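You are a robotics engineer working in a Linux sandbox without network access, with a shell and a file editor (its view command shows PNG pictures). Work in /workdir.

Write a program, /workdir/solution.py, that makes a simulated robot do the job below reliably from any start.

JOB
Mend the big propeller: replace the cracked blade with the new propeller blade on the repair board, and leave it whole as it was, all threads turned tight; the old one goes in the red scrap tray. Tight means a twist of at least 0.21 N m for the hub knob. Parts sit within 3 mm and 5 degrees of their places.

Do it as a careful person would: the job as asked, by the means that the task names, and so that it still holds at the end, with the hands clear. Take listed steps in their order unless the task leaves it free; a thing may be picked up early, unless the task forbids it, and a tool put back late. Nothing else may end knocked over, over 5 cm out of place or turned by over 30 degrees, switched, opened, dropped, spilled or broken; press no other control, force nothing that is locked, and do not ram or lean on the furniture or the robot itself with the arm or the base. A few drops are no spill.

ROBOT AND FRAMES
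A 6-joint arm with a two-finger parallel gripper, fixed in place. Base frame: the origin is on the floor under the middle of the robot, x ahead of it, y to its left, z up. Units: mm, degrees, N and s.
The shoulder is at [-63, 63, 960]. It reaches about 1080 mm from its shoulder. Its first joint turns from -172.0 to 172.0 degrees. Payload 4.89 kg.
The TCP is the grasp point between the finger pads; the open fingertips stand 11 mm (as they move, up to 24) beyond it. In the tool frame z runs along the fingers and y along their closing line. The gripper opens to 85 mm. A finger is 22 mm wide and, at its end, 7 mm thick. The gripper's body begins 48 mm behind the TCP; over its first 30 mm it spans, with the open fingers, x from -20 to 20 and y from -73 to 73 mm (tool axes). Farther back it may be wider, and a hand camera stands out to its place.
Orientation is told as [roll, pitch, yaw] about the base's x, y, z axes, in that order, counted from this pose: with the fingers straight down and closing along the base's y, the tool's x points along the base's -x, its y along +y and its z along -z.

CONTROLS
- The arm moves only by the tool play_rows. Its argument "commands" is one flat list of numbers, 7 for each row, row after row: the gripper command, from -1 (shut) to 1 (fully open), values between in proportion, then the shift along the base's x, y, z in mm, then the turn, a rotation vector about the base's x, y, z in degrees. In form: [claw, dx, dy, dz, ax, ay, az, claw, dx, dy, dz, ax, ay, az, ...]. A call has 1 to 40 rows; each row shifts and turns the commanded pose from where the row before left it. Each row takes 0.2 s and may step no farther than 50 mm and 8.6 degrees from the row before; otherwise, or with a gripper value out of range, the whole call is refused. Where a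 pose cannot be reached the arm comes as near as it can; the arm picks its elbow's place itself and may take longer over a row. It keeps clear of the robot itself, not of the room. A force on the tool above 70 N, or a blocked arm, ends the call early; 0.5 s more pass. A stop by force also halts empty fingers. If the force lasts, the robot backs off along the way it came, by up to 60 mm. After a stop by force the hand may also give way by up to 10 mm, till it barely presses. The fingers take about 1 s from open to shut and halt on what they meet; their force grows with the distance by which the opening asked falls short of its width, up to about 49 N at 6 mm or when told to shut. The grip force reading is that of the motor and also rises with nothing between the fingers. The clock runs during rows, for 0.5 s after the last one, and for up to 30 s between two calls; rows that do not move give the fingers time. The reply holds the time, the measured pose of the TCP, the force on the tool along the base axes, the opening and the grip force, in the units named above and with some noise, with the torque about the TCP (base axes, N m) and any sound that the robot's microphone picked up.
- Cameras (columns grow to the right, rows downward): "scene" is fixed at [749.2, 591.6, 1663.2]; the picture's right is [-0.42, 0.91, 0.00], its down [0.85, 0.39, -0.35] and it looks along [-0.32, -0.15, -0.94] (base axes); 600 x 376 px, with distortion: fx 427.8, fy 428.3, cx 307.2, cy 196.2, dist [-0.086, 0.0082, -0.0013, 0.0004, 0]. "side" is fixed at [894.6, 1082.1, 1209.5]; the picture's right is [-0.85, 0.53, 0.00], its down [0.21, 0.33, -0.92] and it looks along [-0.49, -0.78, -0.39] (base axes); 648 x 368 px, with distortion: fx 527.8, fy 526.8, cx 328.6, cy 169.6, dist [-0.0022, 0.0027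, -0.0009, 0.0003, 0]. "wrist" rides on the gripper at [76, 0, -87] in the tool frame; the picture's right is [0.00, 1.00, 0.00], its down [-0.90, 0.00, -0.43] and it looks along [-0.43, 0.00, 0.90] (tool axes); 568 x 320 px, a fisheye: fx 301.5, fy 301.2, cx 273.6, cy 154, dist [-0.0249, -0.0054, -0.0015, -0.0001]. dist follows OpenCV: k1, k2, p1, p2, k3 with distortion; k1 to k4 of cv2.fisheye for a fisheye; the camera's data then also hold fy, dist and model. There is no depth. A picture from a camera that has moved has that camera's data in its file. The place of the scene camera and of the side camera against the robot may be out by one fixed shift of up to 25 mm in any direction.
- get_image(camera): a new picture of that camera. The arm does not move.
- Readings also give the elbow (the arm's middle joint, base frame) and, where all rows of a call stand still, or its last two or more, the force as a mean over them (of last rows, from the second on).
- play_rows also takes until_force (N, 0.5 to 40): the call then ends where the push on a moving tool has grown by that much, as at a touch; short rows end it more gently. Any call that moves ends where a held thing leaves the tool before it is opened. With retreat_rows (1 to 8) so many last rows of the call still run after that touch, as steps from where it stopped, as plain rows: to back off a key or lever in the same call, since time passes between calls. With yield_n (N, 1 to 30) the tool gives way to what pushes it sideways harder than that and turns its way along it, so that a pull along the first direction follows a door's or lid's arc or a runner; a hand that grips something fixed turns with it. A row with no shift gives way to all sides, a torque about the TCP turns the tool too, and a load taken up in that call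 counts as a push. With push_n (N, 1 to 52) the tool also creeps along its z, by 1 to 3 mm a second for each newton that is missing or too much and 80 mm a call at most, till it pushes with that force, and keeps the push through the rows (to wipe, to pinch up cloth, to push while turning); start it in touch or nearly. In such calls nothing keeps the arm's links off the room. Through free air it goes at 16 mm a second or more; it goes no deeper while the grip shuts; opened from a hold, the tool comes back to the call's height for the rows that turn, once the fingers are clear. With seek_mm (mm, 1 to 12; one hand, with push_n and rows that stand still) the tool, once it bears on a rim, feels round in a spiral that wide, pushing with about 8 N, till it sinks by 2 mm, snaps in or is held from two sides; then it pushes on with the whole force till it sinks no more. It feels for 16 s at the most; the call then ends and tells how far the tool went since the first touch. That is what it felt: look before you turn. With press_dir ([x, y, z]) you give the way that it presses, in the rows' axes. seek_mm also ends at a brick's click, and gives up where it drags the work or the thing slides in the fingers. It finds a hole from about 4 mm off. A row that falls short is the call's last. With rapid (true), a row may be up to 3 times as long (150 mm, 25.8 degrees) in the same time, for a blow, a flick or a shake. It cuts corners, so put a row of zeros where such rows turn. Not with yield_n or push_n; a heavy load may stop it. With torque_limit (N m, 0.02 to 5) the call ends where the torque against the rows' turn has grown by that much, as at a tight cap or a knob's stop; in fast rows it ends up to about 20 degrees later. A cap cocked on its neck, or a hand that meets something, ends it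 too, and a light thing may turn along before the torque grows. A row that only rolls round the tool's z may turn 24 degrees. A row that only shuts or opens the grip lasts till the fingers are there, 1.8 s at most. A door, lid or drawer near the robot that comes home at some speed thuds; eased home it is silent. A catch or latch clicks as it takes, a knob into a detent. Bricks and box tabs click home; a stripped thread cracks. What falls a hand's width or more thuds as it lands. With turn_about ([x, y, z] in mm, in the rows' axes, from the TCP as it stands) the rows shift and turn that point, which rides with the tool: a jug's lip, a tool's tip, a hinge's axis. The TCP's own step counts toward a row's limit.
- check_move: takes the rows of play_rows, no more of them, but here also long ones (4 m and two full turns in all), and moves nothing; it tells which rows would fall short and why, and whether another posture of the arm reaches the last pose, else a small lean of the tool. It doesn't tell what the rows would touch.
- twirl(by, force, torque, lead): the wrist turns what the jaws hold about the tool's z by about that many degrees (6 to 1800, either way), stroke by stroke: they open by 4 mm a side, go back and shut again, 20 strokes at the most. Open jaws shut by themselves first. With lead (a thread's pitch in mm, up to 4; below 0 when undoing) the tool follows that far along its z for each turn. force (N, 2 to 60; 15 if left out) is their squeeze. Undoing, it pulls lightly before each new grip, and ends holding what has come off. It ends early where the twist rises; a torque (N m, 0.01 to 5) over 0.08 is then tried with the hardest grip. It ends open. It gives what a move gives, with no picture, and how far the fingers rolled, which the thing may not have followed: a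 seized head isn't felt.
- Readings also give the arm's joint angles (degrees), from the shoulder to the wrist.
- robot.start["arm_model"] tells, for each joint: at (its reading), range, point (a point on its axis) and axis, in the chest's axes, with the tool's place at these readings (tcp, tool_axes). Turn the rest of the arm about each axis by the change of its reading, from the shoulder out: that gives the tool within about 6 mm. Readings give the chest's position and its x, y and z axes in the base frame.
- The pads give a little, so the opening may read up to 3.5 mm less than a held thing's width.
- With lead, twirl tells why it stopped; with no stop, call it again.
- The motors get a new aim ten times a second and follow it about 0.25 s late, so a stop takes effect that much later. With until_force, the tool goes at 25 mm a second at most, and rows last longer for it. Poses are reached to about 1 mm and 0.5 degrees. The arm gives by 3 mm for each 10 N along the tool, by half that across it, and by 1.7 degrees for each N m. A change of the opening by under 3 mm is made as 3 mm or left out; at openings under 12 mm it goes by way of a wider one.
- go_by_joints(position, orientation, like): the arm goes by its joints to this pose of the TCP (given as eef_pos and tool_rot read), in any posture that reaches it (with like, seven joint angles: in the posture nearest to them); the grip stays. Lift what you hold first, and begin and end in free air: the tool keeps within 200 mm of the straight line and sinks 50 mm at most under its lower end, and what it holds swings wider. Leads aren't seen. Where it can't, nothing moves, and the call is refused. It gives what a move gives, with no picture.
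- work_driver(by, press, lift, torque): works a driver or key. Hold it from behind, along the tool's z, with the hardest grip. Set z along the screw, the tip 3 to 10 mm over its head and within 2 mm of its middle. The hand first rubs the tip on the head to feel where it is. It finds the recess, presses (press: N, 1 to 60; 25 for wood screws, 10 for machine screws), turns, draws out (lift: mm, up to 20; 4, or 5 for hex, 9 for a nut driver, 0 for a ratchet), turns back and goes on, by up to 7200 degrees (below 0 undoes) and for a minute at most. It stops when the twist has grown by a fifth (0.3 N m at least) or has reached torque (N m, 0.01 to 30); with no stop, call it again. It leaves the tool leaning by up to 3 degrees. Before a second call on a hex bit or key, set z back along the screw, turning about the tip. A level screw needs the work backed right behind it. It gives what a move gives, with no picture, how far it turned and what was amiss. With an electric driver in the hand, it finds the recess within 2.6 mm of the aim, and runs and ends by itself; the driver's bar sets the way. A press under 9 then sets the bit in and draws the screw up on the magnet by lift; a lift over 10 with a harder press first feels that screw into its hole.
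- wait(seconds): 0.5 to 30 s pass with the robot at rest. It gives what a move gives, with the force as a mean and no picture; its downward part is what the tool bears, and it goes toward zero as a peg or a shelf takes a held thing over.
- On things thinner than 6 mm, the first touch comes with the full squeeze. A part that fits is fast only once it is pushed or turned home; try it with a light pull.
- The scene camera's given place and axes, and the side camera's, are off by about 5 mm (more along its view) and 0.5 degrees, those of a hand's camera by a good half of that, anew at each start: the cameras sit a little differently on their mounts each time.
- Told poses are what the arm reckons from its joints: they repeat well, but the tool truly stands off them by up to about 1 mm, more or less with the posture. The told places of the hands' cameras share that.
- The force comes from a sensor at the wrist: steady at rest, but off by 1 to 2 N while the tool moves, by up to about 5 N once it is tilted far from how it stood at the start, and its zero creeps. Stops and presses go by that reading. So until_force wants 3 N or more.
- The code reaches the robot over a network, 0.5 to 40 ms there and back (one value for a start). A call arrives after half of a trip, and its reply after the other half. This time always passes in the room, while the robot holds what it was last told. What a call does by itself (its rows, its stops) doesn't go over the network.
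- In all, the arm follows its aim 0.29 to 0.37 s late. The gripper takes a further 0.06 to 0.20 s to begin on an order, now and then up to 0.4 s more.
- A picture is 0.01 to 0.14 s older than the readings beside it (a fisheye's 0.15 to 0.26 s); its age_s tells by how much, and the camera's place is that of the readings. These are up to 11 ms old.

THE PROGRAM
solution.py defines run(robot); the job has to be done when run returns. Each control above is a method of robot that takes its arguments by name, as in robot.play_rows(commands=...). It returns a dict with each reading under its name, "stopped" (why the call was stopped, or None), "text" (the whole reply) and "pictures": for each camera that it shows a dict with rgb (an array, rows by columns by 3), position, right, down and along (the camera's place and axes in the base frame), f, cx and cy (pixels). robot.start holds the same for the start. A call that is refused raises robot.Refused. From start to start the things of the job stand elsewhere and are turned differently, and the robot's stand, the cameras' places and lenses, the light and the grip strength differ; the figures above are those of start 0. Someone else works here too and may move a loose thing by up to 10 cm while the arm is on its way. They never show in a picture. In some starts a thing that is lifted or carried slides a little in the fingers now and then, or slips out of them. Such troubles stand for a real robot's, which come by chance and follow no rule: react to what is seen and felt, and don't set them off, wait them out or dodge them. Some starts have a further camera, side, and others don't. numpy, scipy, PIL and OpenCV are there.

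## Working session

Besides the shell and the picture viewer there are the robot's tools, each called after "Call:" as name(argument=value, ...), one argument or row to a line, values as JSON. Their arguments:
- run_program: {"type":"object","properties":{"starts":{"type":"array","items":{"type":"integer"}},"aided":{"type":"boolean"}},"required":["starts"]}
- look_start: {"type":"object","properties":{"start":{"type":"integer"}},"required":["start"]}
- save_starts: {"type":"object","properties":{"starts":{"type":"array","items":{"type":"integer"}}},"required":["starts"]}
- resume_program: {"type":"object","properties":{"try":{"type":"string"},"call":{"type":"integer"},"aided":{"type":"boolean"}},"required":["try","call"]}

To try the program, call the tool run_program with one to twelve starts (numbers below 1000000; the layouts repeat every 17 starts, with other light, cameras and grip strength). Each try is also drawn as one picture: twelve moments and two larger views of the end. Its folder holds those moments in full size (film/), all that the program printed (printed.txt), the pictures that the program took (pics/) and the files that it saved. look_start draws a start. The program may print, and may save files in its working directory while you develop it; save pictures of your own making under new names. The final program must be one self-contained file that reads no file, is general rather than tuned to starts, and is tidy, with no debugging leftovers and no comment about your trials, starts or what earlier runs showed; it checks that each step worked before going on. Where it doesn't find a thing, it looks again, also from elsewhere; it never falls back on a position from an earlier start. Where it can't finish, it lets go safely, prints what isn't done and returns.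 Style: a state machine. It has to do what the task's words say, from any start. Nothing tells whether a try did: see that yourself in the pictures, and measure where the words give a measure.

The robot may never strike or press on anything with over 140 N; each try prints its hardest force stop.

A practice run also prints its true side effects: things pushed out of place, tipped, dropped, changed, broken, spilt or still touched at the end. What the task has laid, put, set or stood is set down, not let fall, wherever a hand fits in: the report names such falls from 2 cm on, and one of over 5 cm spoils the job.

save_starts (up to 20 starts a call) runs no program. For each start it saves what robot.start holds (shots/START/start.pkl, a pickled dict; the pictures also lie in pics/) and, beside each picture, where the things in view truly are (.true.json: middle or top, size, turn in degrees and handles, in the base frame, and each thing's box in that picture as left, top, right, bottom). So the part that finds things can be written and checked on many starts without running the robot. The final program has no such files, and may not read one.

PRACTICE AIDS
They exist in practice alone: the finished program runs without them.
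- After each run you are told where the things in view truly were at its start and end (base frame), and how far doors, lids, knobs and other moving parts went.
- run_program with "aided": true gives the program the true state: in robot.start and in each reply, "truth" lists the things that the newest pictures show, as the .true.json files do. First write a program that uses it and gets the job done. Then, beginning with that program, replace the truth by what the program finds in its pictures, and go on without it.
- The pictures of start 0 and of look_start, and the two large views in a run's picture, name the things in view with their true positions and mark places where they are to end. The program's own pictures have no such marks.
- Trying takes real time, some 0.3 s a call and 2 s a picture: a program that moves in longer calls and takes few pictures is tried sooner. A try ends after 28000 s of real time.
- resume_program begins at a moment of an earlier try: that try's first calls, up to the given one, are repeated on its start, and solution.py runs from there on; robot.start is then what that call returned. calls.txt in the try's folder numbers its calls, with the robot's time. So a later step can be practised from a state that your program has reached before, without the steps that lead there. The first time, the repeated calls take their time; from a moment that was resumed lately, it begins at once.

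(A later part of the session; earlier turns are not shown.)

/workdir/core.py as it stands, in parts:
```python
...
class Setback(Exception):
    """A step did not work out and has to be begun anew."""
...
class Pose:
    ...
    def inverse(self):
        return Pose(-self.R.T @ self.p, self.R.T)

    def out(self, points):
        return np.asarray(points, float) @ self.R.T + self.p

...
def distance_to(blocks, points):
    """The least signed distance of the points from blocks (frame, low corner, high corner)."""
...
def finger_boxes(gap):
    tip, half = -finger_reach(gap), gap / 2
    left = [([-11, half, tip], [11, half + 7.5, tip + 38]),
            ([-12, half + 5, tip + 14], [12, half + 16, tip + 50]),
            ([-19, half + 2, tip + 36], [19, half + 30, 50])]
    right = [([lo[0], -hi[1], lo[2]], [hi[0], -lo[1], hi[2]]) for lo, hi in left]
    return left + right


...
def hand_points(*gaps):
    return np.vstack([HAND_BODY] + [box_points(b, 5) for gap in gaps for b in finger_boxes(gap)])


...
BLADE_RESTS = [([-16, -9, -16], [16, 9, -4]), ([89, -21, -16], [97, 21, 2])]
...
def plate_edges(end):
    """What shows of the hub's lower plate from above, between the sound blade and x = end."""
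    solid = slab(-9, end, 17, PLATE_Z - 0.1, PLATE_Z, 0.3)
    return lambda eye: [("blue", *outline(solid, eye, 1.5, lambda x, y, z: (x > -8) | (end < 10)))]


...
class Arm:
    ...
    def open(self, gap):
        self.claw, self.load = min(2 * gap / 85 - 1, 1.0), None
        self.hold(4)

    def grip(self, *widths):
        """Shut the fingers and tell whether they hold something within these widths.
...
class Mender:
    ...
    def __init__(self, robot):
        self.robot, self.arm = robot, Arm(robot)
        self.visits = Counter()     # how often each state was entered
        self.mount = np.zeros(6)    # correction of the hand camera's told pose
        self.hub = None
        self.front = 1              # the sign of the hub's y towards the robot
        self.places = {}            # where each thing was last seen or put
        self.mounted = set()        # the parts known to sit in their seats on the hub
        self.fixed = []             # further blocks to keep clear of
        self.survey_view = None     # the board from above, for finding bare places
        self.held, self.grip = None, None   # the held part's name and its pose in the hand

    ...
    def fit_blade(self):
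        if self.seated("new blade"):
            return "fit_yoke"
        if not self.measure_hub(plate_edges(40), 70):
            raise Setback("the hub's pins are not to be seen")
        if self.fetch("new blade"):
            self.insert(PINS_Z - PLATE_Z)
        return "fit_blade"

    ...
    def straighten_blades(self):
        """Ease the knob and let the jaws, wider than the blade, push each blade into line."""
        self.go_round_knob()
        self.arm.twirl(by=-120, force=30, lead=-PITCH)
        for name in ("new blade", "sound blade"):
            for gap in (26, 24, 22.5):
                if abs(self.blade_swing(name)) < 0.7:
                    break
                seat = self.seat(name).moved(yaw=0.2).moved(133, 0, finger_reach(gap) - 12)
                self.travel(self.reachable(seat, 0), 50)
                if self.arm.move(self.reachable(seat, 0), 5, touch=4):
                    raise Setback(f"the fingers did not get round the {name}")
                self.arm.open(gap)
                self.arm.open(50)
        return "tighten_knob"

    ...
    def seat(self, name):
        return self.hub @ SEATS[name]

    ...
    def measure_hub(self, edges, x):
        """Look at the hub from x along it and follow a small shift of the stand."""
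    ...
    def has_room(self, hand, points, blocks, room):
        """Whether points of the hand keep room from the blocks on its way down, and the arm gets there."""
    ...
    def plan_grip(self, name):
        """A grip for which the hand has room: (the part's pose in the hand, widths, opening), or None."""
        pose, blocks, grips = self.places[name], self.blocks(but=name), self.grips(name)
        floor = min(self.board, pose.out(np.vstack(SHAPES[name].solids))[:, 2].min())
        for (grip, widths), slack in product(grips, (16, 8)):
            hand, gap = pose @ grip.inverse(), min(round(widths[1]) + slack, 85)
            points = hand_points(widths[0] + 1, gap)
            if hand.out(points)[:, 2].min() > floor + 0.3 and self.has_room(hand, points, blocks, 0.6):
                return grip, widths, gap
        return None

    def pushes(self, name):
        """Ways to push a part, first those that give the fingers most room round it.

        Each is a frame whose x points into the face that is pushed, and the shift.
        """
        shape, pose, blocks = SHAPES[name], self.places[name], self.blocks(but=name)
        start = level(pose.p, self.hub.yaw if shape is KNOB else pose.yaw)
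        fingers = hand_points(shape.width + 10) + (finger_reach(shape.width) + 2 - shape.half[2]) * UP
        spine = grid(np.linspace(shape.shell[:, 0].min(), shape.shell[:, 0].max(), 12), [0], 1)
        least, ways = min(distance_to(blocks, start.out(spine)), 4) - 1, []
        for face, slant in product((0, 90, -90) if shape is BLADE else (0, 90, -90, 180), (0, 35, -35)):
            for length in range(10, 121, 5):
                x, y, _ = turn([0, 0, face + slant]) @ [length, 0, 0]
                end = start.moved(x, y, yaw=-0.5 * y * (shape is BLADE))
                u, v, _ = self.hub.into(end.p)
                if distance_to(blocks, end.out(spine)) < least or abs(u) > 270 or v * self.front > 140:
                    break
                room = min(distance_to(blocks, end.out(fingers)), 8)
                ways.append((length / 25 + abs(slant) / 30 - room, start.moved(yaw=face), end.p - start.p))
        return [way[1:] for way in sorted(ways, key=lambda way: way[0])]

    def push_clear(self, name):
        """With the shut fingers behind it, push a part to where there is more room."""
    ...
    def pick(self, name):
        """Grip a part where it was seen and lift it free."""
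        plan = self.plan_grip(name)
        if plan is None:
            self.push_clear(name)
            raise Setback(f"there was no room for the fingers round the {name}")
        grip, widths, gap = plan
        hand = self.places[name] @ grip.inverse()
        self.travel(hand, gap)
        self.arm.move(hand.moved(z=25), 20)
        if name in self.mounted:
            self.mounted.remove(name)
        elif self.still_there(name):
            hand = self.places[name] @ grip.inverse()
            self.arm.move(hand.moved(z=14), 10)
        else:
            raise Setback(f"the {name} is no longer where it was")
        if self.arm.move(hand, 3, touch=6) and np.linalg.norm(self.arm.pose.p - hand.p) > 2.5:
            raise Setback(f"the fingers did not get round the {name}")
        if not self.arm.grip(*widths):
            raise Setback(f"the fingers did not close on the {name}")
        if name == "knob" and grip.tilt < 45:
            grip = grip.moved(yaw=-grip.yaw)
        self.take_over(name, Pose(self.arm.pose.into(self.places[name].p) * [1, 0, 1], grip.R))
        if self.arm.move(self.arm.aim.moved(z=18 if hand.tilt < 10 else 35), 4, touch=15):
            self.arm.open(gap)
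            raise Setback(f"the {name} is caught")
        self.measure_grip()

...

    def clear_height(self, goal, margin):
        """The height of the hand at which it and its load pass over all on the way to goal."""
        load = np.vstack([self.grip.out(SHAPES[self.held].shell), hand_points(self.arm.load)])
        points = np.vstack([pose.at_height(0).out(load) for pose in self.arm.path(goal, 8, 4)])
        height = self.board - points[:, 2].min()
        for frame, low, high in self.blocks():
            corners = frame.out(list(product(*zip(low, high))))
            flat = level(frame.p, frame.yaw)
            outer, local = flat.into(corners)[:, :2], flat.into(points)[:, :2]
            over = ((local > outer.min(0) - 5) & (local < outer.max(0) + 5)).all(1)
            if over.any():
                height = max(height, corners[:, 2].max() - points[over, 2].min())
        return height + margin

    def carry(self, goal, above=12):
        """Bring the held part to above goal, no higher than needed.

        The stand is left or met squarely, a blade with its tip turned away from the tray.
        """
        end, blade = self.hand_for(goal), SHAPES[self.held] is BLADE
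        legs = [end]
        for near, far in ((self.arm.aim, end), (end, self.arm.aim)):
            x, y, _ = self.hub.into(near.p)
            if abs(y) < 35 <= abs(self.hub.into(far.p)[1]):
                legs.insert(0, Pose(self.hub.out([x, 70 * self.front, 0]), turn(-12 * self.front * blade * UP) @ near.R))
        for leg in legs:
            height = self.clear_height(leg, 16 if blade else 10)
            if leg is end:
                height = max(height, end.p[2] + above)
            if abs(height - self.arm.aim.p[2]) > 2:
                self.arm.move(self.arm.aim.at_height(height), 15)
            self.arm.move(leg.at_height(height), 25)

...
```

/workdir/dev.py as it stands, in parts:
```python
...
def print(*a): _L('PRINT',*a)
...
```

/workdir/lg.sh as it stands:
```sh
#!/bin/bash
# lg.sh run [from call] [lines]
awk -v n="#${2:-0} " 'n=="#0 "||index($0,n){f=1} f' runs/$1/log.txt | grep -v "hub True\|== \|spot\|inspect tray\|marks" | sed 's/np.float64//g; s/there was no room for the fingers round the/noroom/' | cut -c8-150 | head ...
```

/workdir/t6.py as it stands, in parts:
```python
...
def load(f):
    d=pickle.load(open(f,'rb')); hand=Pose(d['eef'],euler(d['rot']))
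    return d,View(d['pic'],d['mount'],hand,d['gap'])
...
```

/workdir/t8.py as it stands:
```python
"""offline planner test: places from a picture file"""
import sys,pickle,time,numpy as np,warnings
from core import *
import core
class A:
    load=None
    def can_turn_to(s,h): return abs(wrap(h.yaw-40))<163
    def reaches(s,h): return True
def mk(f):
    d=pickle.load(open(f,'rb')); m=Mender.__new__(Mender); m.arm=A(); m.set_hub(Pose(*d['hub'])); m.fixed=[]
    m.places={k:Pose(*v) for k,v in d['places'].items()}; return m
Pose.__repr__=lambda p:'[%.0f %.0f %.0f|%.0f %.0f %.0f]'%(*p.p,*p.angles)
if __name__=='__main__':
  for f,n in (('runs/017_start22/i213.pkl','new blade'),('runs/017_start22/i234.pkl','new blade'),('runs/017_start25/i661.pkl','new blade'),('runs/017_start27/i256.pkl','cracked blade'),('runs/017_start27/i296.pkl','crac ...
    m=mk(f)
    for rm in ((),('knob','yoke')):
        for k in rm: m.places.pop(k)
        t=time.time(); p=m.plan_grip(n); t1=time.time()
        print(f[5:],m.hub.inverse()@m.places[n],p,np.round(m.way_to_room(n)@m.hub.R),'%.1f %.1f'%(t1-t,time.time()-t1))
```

```bash
cd /workdir && ./lg.sh 025_start37 541 9; echo; ./lg.sh 025_start43 275 60 | grep -v "PRINT\|None$" | head -20
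```

```text
#541 DROP knob at [ -0. -59. -34.]
#541 PRINT fit_knob: dropped
#551   inspect knob True 0.97 0.97 [731.1 494.1 770.0|0.0 -0.0 -44.2] err [-0.9  1.1  0.7] yaw -127 tilt 0
#556   plan knob ([-0.0 0.0 -18.0|0.0 0.0 0.0], ((27.0), (27.0)), 35)
#561   there knob True [0.96] [731.2 494.0 770.0|0.0 -0.0 -44.2] err [-0.8  1.   0.7] yaw -127 tilt 0
#563     touch at [731.5 494.1 796.9|0.1 0.1 -44.2] goal z 788.0 [-1.4, -1.5, 0.2]
#563 PRINT fit_knob: the fingers did not get round the knob
#573   inspect knob True 0.98 0.97 [731.3 494.1 769.7|0.0 -0.0 -44.3] err [-0.7  1.1  0.4] yaw -127 tilt 0
#578   plan knob ([0.0 0.0 -18.0|0.0 0.0 0.0], ((27.0), (27.0)), 35)

#275 DROP cracked blade at [ 33. -70.  33.]
#289   inspect cracked blade True 0.72 0.72 [702.3 483.0 768.0|-0.0 0.0 -51.1] err [-0.2 -1.4 -0. ] yaw -51 tilt 0
#289   ways [(-96, [-4.0, -40.0]), (-96, [-3.0, -25.0]), (-96, [-5.0, -45.0])]
#297   pushed cracked blade [30.6 -61.5 -30.8|-0.1 -0.2 83.9]
#311   inspect cracked blade True 0.64 0.63 [712.0 450.4 767.6|-0.0 -0.0 -51.1] err [ 0.5 -1.1 -0.4] yaw -51 tilt 0
#312   plan cracked blade ([0.0 -0.0 -21.5|0.0 0.0 0.0], ((18.0), (18.0)), 34)
#317   there cracked blade True [0.82] [712.0 450.9 767.6|-0.0 -0.0 -51.2] err [ 0.5 -0.5 -0.4] yaw -51 tilt 0
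#319     touch at [712.6 451.9 795.2|0.0 -0.1 -51.0] goal z 789.1 [-1.5, -0.2, 1.1]
#333   inspect cracked blade True 0.64 0.63 [712.0 450.6 767.5|-0.0 -0.0 -51.1] err [ 0.5 -0.8 -0.5] yaw -51 tilt 0
#334   plan cracked blade ([0.0 0.0 -21.5|0.0 0.0 0.0], ((18.0), (18.0)), 34)
#339   there cracked blade True [0.75] [711.6 450.9 767.5|-0.0 -0.0 -51.2] err [ 0.  -0.6 -0.5] yaw -51 tilt 0
#341     touch at [711.7 452.4 795.2|0.1 0.0 -51.0] goal z 789.0 [-1.0, -0.5, 1.2]
#355   inspect cracked blade True 0.67 0.66 [712.0 450.5 767.6|-0.0 -0.0 -51.1] err [ 0.5 -0.9 -0.4] yaw -51 tilt 0
#356   plan cracked blade ([-0.0 0.0 -21.5|0.0 0.0 0.0], ((18.0), (18.0)), 34)
#361   there cracked blade True [0.8] [711.7 450.7 767.6|-0.0 -0.0 -51.2] err [ 0.1 -0.8 -0.4] yaw -51 tilt 0
#363     touch at [711.6 451.4 794.9|0.3 0.2 -51.0] goal z 789.1 [-0.7, 0.0, 0.5]
#377   inspect cracked blade True 0.7 0.66 [711.8 450.5 767.8|-0.0 -0.0 -51.1] err [ 0.4 -0.9 -0.2] yaw -51 tilt 0
#378   plan cracked blade ([-0.0 -0.0 -21.5|0.0 0.0 0.0], ((18.0), (18.0)), 34)
#383   there cracked blade True [0.81] [711.6 450.7 767.8|-0.0 -0.0 -51.2] err [ 0.1 -0.7 -0.2] yaw -51 tilt 0
#385     touch at [711.5 450.0 794.8|0.3 -0.1 -51.3] goal z 789.3 [-0.5, -0.2, 1.6]
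```

```bash
cd /workdir && python3 - <<'E'
import glob,pickle,numpy as np
for run in ('025_start38','025_start42'):
    fs=sorted(glob.glob('runs/%s/i*.pkl'%run),key=lambda f:int(f.split('/i')[-1][:-4])); last=None
    for f in fs:
        d=pickle.load(open(f,'rb')); t=[x for x in d['truth'] if x['name']=='propeller blade' and x['centre'][2]>800 and abs(x['yaw']-135)<8]
        if t:
            c=np.round(t[0]['centre'],1)
            if last is None or np.abs(c-last).max()>0.9: print(run,f[-8:-4],c,t[0]['yaw'],t[0]['tilt']); last=c
E
./lg.sh 025_start38 130 8; ./lg.sh 025_start42 146 100 | grep -B1 -A7 "inspect yoke" | head -14
```

```text
025_start38 i005 [634. 532. 812.] 135.0 0
025_start38 i088 [633. 531. 816.] 133.0 8
025_start38 i158 [633. 530. 815.] 133.0 8
025_start42 i005 [670. 568. 812.] 135.0 0
025_start42 i088 [669. 567. 816.] 132.0 8
025_start42 i116 [669. 566. 816.] 133.0 8
025_start42 i367 [668. 565. 815.] 134.0 8
#130   inspect knob True 1.0 1.0 [632.7 336.5 769.9|0.0 0.0 -44.0] err [0.7 0.5 0.6] yaw -7 tilt 0
#138   inspect yoke True 0.87 0.84 [699.0 459.1 824.7|0.0 0.0 -45.1] err [0.  0.1 0.4] yaw -45 tilt 8
#139   plan yoke ([-29.1 0.0 -32.9|0.0 -14.0 0.0], ((18.0), (18.0)), 34)
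#144   there yoke True [0.97] [699.4 458.9 824.7|0.0 0.0 -45.2] err [ 0.4 -0.1  0.4] yaw -45 tilt 8
#148   grip yoke [] [-28.8 -0.0 -32.8|0.0 -14.0 0.0] err [ 7.  -6.9 34.6] yaw -45 tilt 8
#149   free [-10.0 -90.0 -54.0|0.0 -0.0 0.0] hand [25.9 -90.0 -29.1|0.0 14.0 0.0]
#152 DROP yoke at [  9. -49.  26.]
#152 PRINT park_yoke: dropped
#326   inspect knob True 0.98 0.97 [694.2 455.1 770.1|0.0 -0.0 -44.2] err [-0.8  0.1  0.8] yaw -8 tilt 0
#334   inspect yoke True 0.94 0.89 [735.0 495.2 824.7|0.0 0.0 -44.9] err [-1.   0.2  0.4] yaw -45 tilt 8
#335   plan yoke ([0.0 0.0 -21.0|0.0 0.0 0.0], ((18.0), (18.0)), 34)
#340   there yoke True [0.92] [735.0 495.4 824.7|0.0 0.0 -44.8] err [-1.   0.4  0.4] yaw -45 tilt 8
#345 DROP yoke at [ 1. -6. 21.]
#345 PRINT park_yoke: dropped
#355   inspect yoke True 0.94 0.88 [734.7 495.2 825.1|0.0 0.0 -44.7] err [-1.3  0.2  0.8] yaw -45 tilt 8
#356   plan yoke ([0.0 -0.0 -21.0|0.0 0.0 0.0], ((18.0), (18.0)), 34)
#361   there yoke True [0.95] [734.6 495.3 825.1|0.0 0.0 -44.6] err [-1.4  0.3  0.8] yaw -45 tilt 8
#367   grip yoke [0.95] [-0.7 -0.6 -21.4|0.0 0.9 0.0] err [-1.5  0.5  1.1] yaw -45 tilt 6
#368   free [-30.0 -140.0 -54.0|0.0 0.0 0.0] hand [-29.6 -139.4 -32.6|0.0 -0.9 -0.0]
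#371 DROP yoke at [ -0. -70.  25.]
#371 PRINT park_yoke: dropped
#381   inspect yoke True 0.98 0.98 [709.8 468.9 766.8|0.0 0.0 -44.7] err [-0.2  0.9  0.5] yaw -45 tilt 0
```

```bash
cd /workdir && python3 - <<'E'
s=open('core.py').read()
def rep(a,b,n=1):
    global s
    assert s.count(a)==n,(s.count(a),a)
    s=s.replace(a,b)
rep('''            ([-12, half + 5, tip + 14], [12, half + 16, tip + 50]),
            ([-19, half + 2, tip + 36], [19, half + 30, 50])]''','''            ([-13.5, half + 5, tip + 14], [13.5, half + 16, tip + 50]),
            ([-19.5, half + 2, tip + 36], [19.5, half + 18, 50]),
            ([-13.5, half + 16, tip + 34], [13.5, half + 33, 50]),
            ([-13.5, half + 30, tip + 54], [13.5, half + 40, 50])]''')
rep('''        for (grip, widths), slack in product(grips, (16, 8)):
            hand, gap = pose @ grip.inverse(), min(round(widths[1]) + slack, 85)
            points = hand_points(widths[0] + 1, gap)
            if hand.out(points)[:, 2].min() > floor + 0.3 and self.has_room(hand, points, blocks, 0.6):
                return grip, widths, gap
        return None
''','''        for room, (grip, widths), slack in product((3, 1), grips, (16, 10)):
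            hand, gap = pose @ grip.inverse(), min(round(widths[1]) + slack, 85)
            shut = hand.out(hand_points(widths[0] + 1))
            if (shut[:, 2].min() > floor + 0.3 and distance_to(blocks, shut) > 0.5
                    and self.has_room(hand, hand_points(gap), blocks, room + 2 * self.snags[name])):
                return grip, widths, gap
        return None
''')
rep('''        self.mount = np.zeros(6)    # correction''','''        self.snags = Counter()      # how often the fingers met something on their way round a part
        self.mount = np.zeros(6)    # correction''')
rep('''            raise Setback(f"the fingers did not get round the {name}")
        if not self.arm.grip(*widths):''','''            self.snags[name] += 1
            raise Setback(f"the fingers did not get round the {name}")
        self.snags[name] = 0
        if not self.arm.grip(*widths):''')
rep('''            self.push_clear(name)
''','''            self.push_clear(name)
            self.snags[name] = 0
''')
rep('''            height = self.clear_height(leg, 16 if blade else 10)''','''            height = self.clear_height(leg) + 16''')
rep('''def clear_height(self, goal, margin):
        """The height of the hand at which it and its load pass over all on the way to goal."""''','''def clear_height(self, goal):
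        """The height of the hand at which it and its load just pass over all on the way to goal."""''')
rep('''        return height + margin''','''        return height''')
rep('''        if not self.measure_hub(plate_edges(40), 70):
            raise''','''        covered = np.linalg.norm(self.places["new blade"].p - self.seat("new blade").p) < 45
        if not (covered or self.measure_hub(plate_edges(40), 70)):
            raise''')
rep('''        fingers = hand_points(shape.width + 10) + (finger''','''        fingers = hand_points(shape.width + 12) + (finger''')
open('core.py','w').write(s)
E
cat > t10.py <<'E'
from t8 import *
from collections import Counter
import glob
def at(run,n):
    fs=sorted(glob.glob('runs/'+run+'/i*.pkl'),key=lambda f:int(f.split('/i')[-1][:-4]))
    f=[f for f in fs if int(f.split('/i')[-1][:-4])>n][0]; m=mk(f); m.snags=Counter(); return m
for run,n,name in (('025_start37',560,'knob'),('025_start43',316,'cracked blade'),('025_start36',66,'yoke'),('025_start36',66,'cracked blade'),('025_start36',66,'new blade'),('025_start36',290,'yoke'),('025_start36',290,'knob'),('024_start33',44,'cracked blade')):
    m=at(run,n)
    if n==66:
        m.places.pop('knob'); m.fixed=[(m.places['new blade'],*b) for b in BLADE_RESTS]
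        if name!='yoke': m.places.pop('yoke')
    for sn in (0,1,2) if n in(560,316,44) else (0,):
        m.snags[name]=sn; t=time.time(); p=m.plan_grip(name); print(run,name,sn,m.hub.inverse()@m.places[name],p and (m.hub.inverse()@m.places[name]@p[0].inverse(),p[2]),'%.1f'%(time.time()-t))
E
python3 t10.py
```

```text
025_start37 knob 0 [-1 -58 -51|0 -0 1] ([-1 -58 -33|0 0 -74], 43) 0.1
025_start37 knob 1 [-1 -58 -51|0 -0 1] ([-1 -58 -33|0 0 -74], 43) 0.1
025_start37 knob 2 [-1 -58 -51|0 -0 1] ([-1 -58 -33|0 0 -74], 43) 0.1
025_start43 cracked blade 0 [64 -53 -53|-0 -0 -6] ([56 -52 -31|-0 -0 -6], 28) 0.1
025_start43 cracked blade 1 [64 -53 -53|-0 -0 -6] ([56 -52 -31|-0 -0 -6], 28) 0.6
025_start43 cracked blade 2 [64 -53 -53|-0 -0 -6] None 1.1
025_start36 yoke 0 [0 0 0|0 0 0] ([0 0 21|0 0 0], 34) 0.0
025_start36 cracked blade 0 [25 -0 -8|0 0 0] ([25 -0 13|0 0 0], 34) 0.0
025_start36 new blade 0 [-244 -120 -43|-0 -0 -0] ([-244 -120 -22|-0 -0 -0], 34) 0.0
025_start36 yoke 0 [-30 -140 -55|-0 -0 -0] ([-30 -140 -34|-0 -0 -0], 34) 0.0
025_start36 knob 0 [39 -140 -51|0 -0 0] ([39 -140 -33|0 -0 0], 43) 0.0
024_start33 cracked blade 0 [59 -50 -53|-0 -0 -5] ([59 -50 -31|-0 -0 -5], 28) 0.8
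024_start33 cracked blade 1 [59 -50 -53|-0 -0 -5] None 1.6
024_start33 cracked blade 2 [59 -50 -53|-0 -0 -5] None 1.6
```

```bash
cd /workdir && wc core.py && cat mk.sh && cat dev.py && sed -n 1,330p core.py
```

```text
 1472  8329 69759 core.py
#!/bin/bash
cd /workdir; cat core.py dev.py "$@" > solution.py; python3 -m py_compile solution.py


# ================= dev hooks
import builtins as _b, pickle as _pk, time as _tm, traceback as _tb
_LOG=open('log.txt','w'); _M=[None]; _N=[0]
def _L(*a):
    m=_M[0]; _LOG.write('%6.1f #%d '%(m.arm.reply['t'],_N[0])+' '.join(str(x) for x in a)+'\n'); _LOG.flush()
def print(*a): _L('PRINT',*a)
import warnings as _w; _w.simplefilter('ignore')
def _P(p): return '[%.1f %.1f %.1f|%.1f %.1f %.1f]'%(*p.p,*p.angles)
Pose.__repr__=_P
class _Rob:
    def __init__(s,r): s.r=r; s.start=r.start; s.Refused=r.Refused; s.k=0; s.truth={}
    def __getattr__(s,n):
        f=getattr(s.r,n)
        def g(**k):
            r=f(**k); _N[0]+=1
            if n=='check_move':
                if 'would fall short' in r: _L('    short',r['text'][18:100])
                return r
            if n=='twirl': t=r['text']; _L('twirl',k['by'],t[t.index('fingers rolled'):].replace('\n',' '),r['eef_pos'],r['finger_gap'])
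            elif r.get('stopped') and 'as much as' not in r['stopped']: _L('STOP',r['stopped'][:90],r['eef_pos'])
            for key in r:
                if 'sound' in key or 'hear' in key: _L('SOUND',r[key])
            if n=='get_image':
                m=_M[0]; t=r.get('truth'); t=(t['things'] if isinstance(t,dict) else t) or []
                s.truth=[x for x in t if x['name'] in('hub knob','hub yoke','cracked blade','propeller blade','red scrap tray')]
                _pk.dump({'pic':r['pictures'][k['camera']],'eef':m.arm.reply['eef_pos'],'rot':m.arm.reply['tool_rot'],'gap':m.arm.gap,'truth':s.truth,'mount':m.mount,'hub':m.hub and (m.hub.p,m.hub.R),'places':{a:(b.p,b.R) for a,b in m.places.items()},'held':m.held,'grip':m.grip and (m.grip.p,m.grip.R)},open('i%03d.pkl'%_N[0],'wb'))
            return r
        return g
_TN={'knob':'hub knob','yoke':'hub yoke','cracked blade':'cracked blade','new blade':'propeller blade','tray':'red scrap tray'}
def _err(name,pose):
    c=pose.out([72.5,0,0] if 'blade' in name else [0,0,13] if name=='tray' else [0,0,-.3])
    t=[x for x in _M[0].robot.truth if x['name']==_TN[name]]
    if not t: return ''
    x=min(t,key=lambda x:np.linalg.norm(c-x['centre']))
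    return 'err %s yaw %.0f tilt %s'%(np.round(c-x['centre'],1),x['yaw'],x['tilt'])
_S=[]
def _wrapf(name,after):
    f=globals()[name]
    def g(*a,**k): r=f(*a,**k); after(a,r); return r
    globals()[name]=g
_wrapf('adjust',lambda a,r:_S.append(round(r[0],2)))
_wrapf('spot',lambda a,r:len(a[0])==1 and _L('  spot',[(round(s,2),p) for s,p in r[:2]]))
def _wrap(cls,name,after=None,before=None):
    f=getattr(cls,name)
    def g(s,*a,**k):
        if before: before(s,*a)
        _S.clear(); r=f(s,*a,**k)
        if after: after(s,r,*a)
        return r
    setattr(cls,name,g)
for _n in 'survey unscrew_knob park_knob park_yoke scrap_blade fit_blade fit_yoke fit_knob tighten_knob check straighten_blades'.split():
    _wrap(Mender,_n,before=lambda s,_n=_n:_L('==',_n))
_wrap(Mender,'inspect',lambda s,r,n,g,*a:_L('  inspect',n,r,max(_S),_S[-1],s.places.get(n),_err(n,s.places[n]) if r else g))
_wrap(Mender,'still_there',lambda s,r,n:_L('  there',n,r,_S,s.places[n],_err(n,s.places[n])))
_wrapf('crack_marks',lambda a,r:r>0.003 and _L('  marks %.3f'%r))
_wrap(Mender,'blade_swing',lambda s,r,n:_L('  swing',n,_S,round(r,2)))
_wrap(Mender,'fit_mount',lambda s,r,*a:_L('  mount',_S,np.round(s.mount,2),s.hub))
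_wrap(Mender,'measure_hub',lambda s,r,*a:_L('  hub',r,_S,s.hub))
_wrap(Mender,'measure_grip',lambda s,r,*a:_L('  grip',s.held,_S,s.grip,_err(s.held,s.arm.pose@s.grip)))
_wrap(Mender,'plan_grip',lambda s,r,*a:_L('  plan',a[0],r))
_wrap(Mender,'pushes',lambda s,r,*a:_L('  ways',[(round(wrap(f.yaw-s.hub.yaw)),np.round(w@s.hub.R)[:2].tolist()) for f,w in r[:3]]))
_wrap(Mender,'push_clear',lambda s,r,*a:_L('  pushed',a[0],s.hub.inverse()@s.arm.pose))
_wrap(Mender,'free_spot',lambda s,r,*a:_L('  free',s.hub.inverse()@r,'hand',s.hub.inverse()@s.hand_for(r)))
_wrap(Mender,'knob_top',lambda s,r,*a:_L('  top %.2f'%r))
_wrap(Mender,'let_go',before=lambda s,p:_L('  let go',s.held,p,'hand',s.arm.pose))
_wrap(Arm,'move',lambda s,r,g,*a:r and _L('    touch at',s.pose,'goal z %.1f'%g.p[2],s.reply['wrist_force']))
def run(robot):
    m=Mender(_Rob(robot)); _M[0]=m; t=_tm.process_time()
    try: m.run()
    except Exception: _L(_tb.format_exc()); raise
    _L('cpu %.0f'%(_tm.process_time()-t))
"""Mend the big propeller.

A state machine undoes the hub knob, lays knob and yoke aside, puts the cracked blade in the
scrap tray, sets the new blade on the hub's pins, puts the yoke back and tightens the knob.
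Things are found by their colours and then measured by fitting their shapes to picture edges.
Units are mm, degrees, N and N m.
"""
from collections import Counter
from functools import lru_cache
from itertools import product

import cv2
import numpy as np
from scipy.spatial.transform import Rotation

UP = np.array([0.0, 0.0, 1.0])


class Setback(Exception):
    """A step did not work out and has to be begun anew."""


# ---------------------------------------------------------------- geometry

def turn(vector):
    return Rotation.from_rotvec(np.asarray(vector, float), degrees=True).as_matrix()


def euler(angles):
    return Rotation.from_euler("xyz", angles, degrees=True).as_matrix()


def wrap(angle):
    return (angle + 180.0) % 360.0 - 180.0


def ramp(x, zero, one):
    return np.clip((x - zero) / (one - zero), 0.0, 1.0)


class Pose:
    """A frame: its origin p and its axes, the columns of R."""

    def __init__(self, p, R=np.eye(3)):
        self.p, self.R = np.array(p, float), np.array(R, float)

    def __matmul__(self, other):
        return Pose(self.p + self.R @ other.p, self.R @ other.R)

    def inverse(self):
        return Pose(-self.R.T @ self.p, self.R.T)

    def out(self, points):
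        return np.asarray(points, float) @ self.R.T + self.p

    def into(self, points):
        return (np.asarray(points, float) - self.p) @ self.R

    def moved(self, x=0, y=0, z=0, roll=0, pitch=0, yaw=0):
        """This frame, shifted along and turned about its own axes."""
        return self @ Pose([x, y, z], turn([roll, pitch, yaw]))

    def raised(self, height):
        return Pose(self.p + height * UP, self.R)

    def at_height(self, z):
        return self.raised(z - self.p[2])

    @property
    def angles(self):
        return Rotation.from_matrix(self.R).as_euler("xyz", degrees=True)

    @property
    def yaw(self):
        return float(np.degrees(np.arctan2(self.R[1, 0], self.R[0, 0])))

    @property
    def tilt(self):
        return float(np.degrees(np.arccos(np.clip(self.R[2, 2], -1, 1))))

    @property
    def rotation(self):
        return float(np.degrees(Rotation.from_matrix(self.R).magnitude()))


def level(p, yaw):
    return Pose(p, turn([0, 0, yaw]))


def outwards(pose):
    """The level direction from the robot to the pose."""
    return pose.p * [1, 1, 0] / np.linalg.norm(pose.p[:2])


def between(a, b, share):
    swing = Rotation.from_matrix(b.R @ a.R.T).as_rotvec(degrees=True)
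    return Pose(a.p + (b.p - a.p) * share, turn(swing * share) @ a.R)


def box_points(box, spacing):
    """Points on the faces of a box (low corner, high corner)."""
    low, high = np.asarray(box, float)
    axes = [np.linspace(a, b, int(np.ceil((b - a) / spacing)) + 1) for a, b in zip(low, high)]
    grid = np.array(list(product(*axes)))
    return grid[(np.isclose(grid, low) | np.isclose(grid, high)).any(1)]


def distance_to(blocks, points):
    """The least signed distance of the points from blocks (frame, low corner, high corner)."""
    least = np.inf
    for frame, low, high in blocks:
        local = frame.into(points)
        excess = np.maximum(np.subtract(low, local), np.subtract(local, high))
        outside = np.linalg.norm(np.maximum(excess, 0), axis=1)
        least = min(least, (outside + np.minimum(excess.max(1), 0)).min())
    return least


# ---------------------------------------------------------------- the hand
# The hand's frame lies at the TCP. With the fingers straight down its z is up, its y is the
# closing line and the camera sits towards its -x.

def finger_reach(gap):
    """How far the fingertips stand beyond the TCP."""
    return float(np.interp(gap, [0, 18, 28, 50, 70, 85], [23.6, 24.2, 23.4, 20.8, 16.0, 10.8]))


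def finger_boxes(gap):
    tip, half = -finger_reach(gap), gap / 2
    left = [([-11, half, tip], [11, half + 7.5, tip + 38]),
            ([-13.5, half + 5, tip + 14], [13.5, half + 16, tip + 50]),
            ([-19.5, half + 2, tip + 36], [19.5, half + 18, 50]),
            ([-13.5, half + 16, tip + 34], [13.5, half + 33, 50]),
            ([-13.5, half + 30, tip + 54], [13.5, half + 40, 50])]
    right = [([lo[0], -hi[1], lo[2]], [hi[0], -lo[1], hi[2]]) for lo, hi in left]
    return left + right


HAND_BODY = np.vstack([box_points(box, 14) for box in (
    ([-22, -73, 48], [22, 73, 78]), ([-42, -48, 78], [42, 48, 200]),
    ([-100, -25, 72], [-42, 25, 115]))])


@lru_cache
def hand_points(*gaps):
    return np.vstack([HAND_BODY] + [box_points(b, 5) for gap in gaps for b in finger_boxes(gap)])


# ---------------------------------------------------------------- pictures

RED, BLUE, ORANGE, DARK, WOOD = range(5)


class View:
    """A picture with its camera. For the hand's camera, hand and gap tell where the fingers are."""

    def __init__(self, picture, mount=np.zeros(6), hand=None, gap=None):
        self.rgb = cv2.GaussianBlur(np.asarray(picture["rgb"], np.float32), (0, 0), 0.6)
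        u, _, vt = np.linalg.svd(np.array([picture[k] for k in ("right", "down", "along")]).T)
        self.told = Pose(picture["position"], u @ vt)
        self.pose = self.told.moved(*mount)
        self.focus = np.array([picture["f"], picture.get("fy", picture["f"])], float)
        self.centre = np.array([picture["cx"], picture["cy"]], float)
        self.dist = np.array(picture.get("dist", np.zeros(5)), float)
        self.fisheye = picture.get("model") == "fisheye"
        self.hand = hand

        r, g, b = cv2.split(self.rgb)
        self.channels = {"blue": b - 0.5 * r, "red": r - g, "orange": r - 0.6 * g - 0.4 * b,
                         "dark": -r, "either": r, "hole": 80 * np.log((r + g + b) / 3 + 8)}
        green, yellow, warm = g / (r + 5), (g - b) / (r + 5), (r - b) / (r + 30)
        blue = ramp((b - r) / (b + r + 20), 0.12, 0.28) * ramp(b / (g + 5), 1.0, 1.15)
        self.colours = np.dstack([
            ramp(green, 0.55, 0.42) * ramp(yellow, 0.2, 0.13) * ramp(r, 35, 60),
            blue,
            ramp(green, 0.66, 0.57) * ramp(yellow, 0.15, 0.24) * ramp(r, 70, 110),
            ramp(warm, 0.34, 0.22) * ramp(r, 200, 150) * (1 - blue),
            ramp(green, 0.66, 0.73) * ramp(warm, 0.15, 0.25)])

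        self.open = np.zeros(r.shape, np.uint8)
        self.open[3:-3, 3:-3] = 1
        if hand is not None:
            for box in finger_boxes(gap):
                self.cover(self.open, hand.out(box_points(box, 12)), 1)

    def project(self, points, pose=None):
        local = (pose or self.pose).into(points)
        x, y, z = local[..., 0], local[..., 1], local[..., 2]
        k = self.dist
        if self.fisheye:
            radius = np.hypot(x, y) + 1e-9
            angle = np.minimum(np.arctan2(radius, z), 1.4)
            s = angle * angle
            scale = angle * (1 + s * (k[0] + s * (k[1] + s * (k[2] + s * k[3])))) / radius
            a, b = x * scale, y * scale
        else:
            x, y = np.clip([x, y] / np.maximum(z, 1.0), -1.3, 1.3)
            s = x * x + y * y
            scale = 1 + s * (k[0] + s * (k[1] + s * k[4]))
            a = x * scale + 2 * k[2] * x * y + k[3] * (s + 2 * x * x)
            b = y * scale + 2 * k[3] * x * y + k[2] * (s + 2 * y * y)
        return np.stack([a, b], -1) * self.focus + self.centre

    def on_plane(self, pixels, z):
        """Where the pixels' rays meet the level plane at height z."""
        flat = ((np.asarray(pixels, float) - self.centre) / self.focus).reshape(-1, 1, 2)
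        undistort = cv2.fisheye.undistortPoints if self.fisheye else cv2.undistortPoints
        rays = np.c_[undistort(flat, np.eye(3), self.dist)[:, 0], np.ones(len(flat))] @ self.pose.R.T
        return self.pose.p + rays * ((z - self.pose.p[2]) / np.minimum(rays[:, 2], -0.05))[:, None]

    def cover(self, mask, points, margin):
        """Clear from the mask what a convex solid hides."""
        hull = cv2.convexHull(np.round(self.project(points)).astype(np.int32))
        cv2.fillConvexPoly(mask, hull, 0)
        cv2.polylines(mask, [hull], True, 0, 2 * margin)

    def without(self, solids):
        mask = self.open.copy()
        for points in solids:
            self.cover(mask, points, 2)
        return mask

    def index(self, points):
        pixels = np.round(self.project(points)).astype(int)
        height, width = self.open.shape
        return np.clip(pixels[..., 1], 0, height - 1), np.clip(pixels[..., 0], 0, width - 1)

    def sample(self, channel, pixels):
        pixels = pixels.astype(np.float32)
        return cv2.remap(self.channels[channel], pixels[..., 0], pixels[..., 1], cv2.INTER_CUBIC,
                         borderMode=cv2.BORDER_REPLICATE)


# ---------------------------------------------------------------- the shapes of the things

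def slab(x0, x1, width, z0, z1, corner):
    arc = np.radians(np.linspace(0, 90, 5))
    return np.array([(x + sx * corner * np.cos(a), sy * (width / 2 - corner * (1 - np.sin(a))), z)
                     for x, sx in ((x0 + corner, -1), (x1 - corner, 1))
                     for sy in (-1, 1) for a in arc for z in (z0, z1)])


def circle(x, z, radius, count):
    a = (np.arange(count) + 0.5) * 2 * np.pi / count
    return np.c_[x + radius * np.cos(a), radius * np.sin(a), np.full(count, z)]


def blade_section(x, chord, thickness, twist, z):
    a = np.arange(16) * np.pi / 8
    ellipse = np.c_[np.zeros(16), chord / 2 * np.cos(a), thickness / 2 * np.sin(a)]
    return Pose([x, 0, z], turn([twist, 0, 0])).out(ellipse)


def outline(solid, eye, spacing, keep=None):
    """Points and tangents along a convex solid's silhouette as seen from eye."""
    ahead = solid.mean(0) - eye
    ahead /= np.linalg.norm(ahead)
    right = np.cross(ahead, [0.31, 0.57, 0.76])
    rays = solid - eye
    flat = np.c_[rays @ right, rays @ np.cross(ahead, right)] / (rays @ ahead)[:, None]
    loop = solid[cv2.convexHull((1000 * flat).astype(np.float32), returnPoints=False).ravel()]
    sides = np.roll(loop, -1, 0) - loop
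    lengths = np.linalg.norm(sides, axis=1) + 1e-9
    starts = np.r_[0, np.cumsum(lengths)]
    along = np.arange(spacing / 2, starts[-1], spacing)
    i = np.searchsorted(starts, along, "right") - 1
    tangents = sides[i] / lengths[i, None]
    points = loop[i] + tangents * (along - starts[i])[:, None]
    kept = slice(None) if keep is None else keep(*points.T)
    return points[kept], tangents[kept]


def holes(channel, places, half, eye):
    """The rims of through holes (x, radius) on that face of a plate which looks towards eye."""
    side, rims = np.sign(eye[2]), []
    for x, radius in places:
        if abs(eye[2]) - half > 0.4 * np.linalg.norm(eye - [x, 0, 0]):
            points = circle(x, side * half, radius, 14)
            rims.append((channel, points, side * np.cross(UP, points - [x, 0, 0]) / radius))
    return rims


YOKE_SOLID = slab(-41, 41, 18, -4.5, 4.5, 3.7)
KNOB_SOLID = np.vstack([circle(0, z, r, 36) for r, z in ((13.56, -7.5), (13.73, 6.0), (12, 7.5))])
ROOT_SOLID = slab(-16, 16, 18, -4, 4, 1)
WING = [blade_section(*s) for s in (
    (16, 18.5, 7, 20, 0), (30, 27.6, 5.5, 24, 0), (51, 35.8, 4.5, 22, 0), (76, 33.8, 3.8, 18, -0.5),
    (106, 27.7, 3.2, 15, -2), (133.6, 20.5, 2.6, 13, -3.8), (149, 15.1, 2.3, 10, -4.3),
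    (160.3, 5.7, 2, 10, -5.5))]
TRAY_SOLID = slab(-106.3, 106.3, 80, 0, 25, 4)

# The hub's frame lies in the middle of the seated yoke, with x towards the blade to be replaced.
BOARD_Z, PLATE_Z, PINS_Z, STUD_Z, KNOB_TOP_Z = -58.5, -12.5, 3.2, 10.5, 19.5
SEATS = {"knob": Pose([0, 0, 12]), "yoke": Pose([0, 0, 0]), "new blade": Pose([25, 0, -8.5]),
         "cracked blade": Pose([25, 0, -8.5]), "sound blade": level([-25, 0, -8.5], 180)}
STAND = [([-135, -25, BOARD_Z], [135, 25, -47]), ([-10, -10, BOARD_Z], [10, 10, -17]),
         ([-40, -8.5, -17.5], [40, 8.5, PLATE_Z]), ([-34, -3, PLATE_Z], [34, 3, PINS_Z]),
         ([-3, -3, PLATE_Z], [3, 3, STUD_Z]), ([114, -17, BOARD_Z], [122, 17, -7]),
         ([-122, -17, BOARD_Z], [-114, 17, -7]), ([126, -30, BOARD_Z], [140, 30, -45]),
         ([-140, -30, BOARD_Z], [-126, 30, -45])]
BLADE_RESTS = [([-16, -9, -16], [16, 9, -4]), ([89, -21, -16], [97, 21, 2])]
TRAY_BOXES = [([-107, -40, 0], [107, 40, 4]), ([-107, -40, 0], [107, -37, 26]),
              ([-107, 37, 0], [107, 40, 26]), ([-107, -40, 0], [-104, 40, 26]),
              ([104, -40, 0], [107, 40, 26])]


def yoke_edges(eye):
    rim = outline(YOKE_SOLID, eye, 2, lambda x, y, z: (abs(x) < 37) | (z * np.sign(eye[2]) > 4))
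    return [("blue", *rim)] + holes(
        "blue", ((-31, 2.85), (-17, 2.85), (0, 3.3), (17, 2.85), (31, 2.85)), 4.5, eye)


def knob_edges(eye):
    return [("red", *outline(KNOB_SOLID, eye, 1.5))]


def hub_edges(eye):
    """The yoke with the knob on it."""
    rim = outline(YOKE_SOLID, eye, 2, lambda x, y, z: (abs(x) > 22) & (z > 4))
    return ([("blue", *rim), ("red", *outline(KNOB_SOLID + SEATS["knob"].p, eye, 2))]
            + holes("blue", ((-31, 2.85), (31, 2.85)), 4.5, eye))


def plate_edges(end):
    """What shows of the hub's lower plate from above, between the sound blade and x = end."""
    solid = slab(-9, end, 17, PLATE_Z - 0.1, PLATE_Z, 0.3)
    return lambda eye: [("blue", *outline(solid, eye, 1.5, lambda x, y, z: (x > -8) | (end < 10)))]


def root_edges(eye):
```

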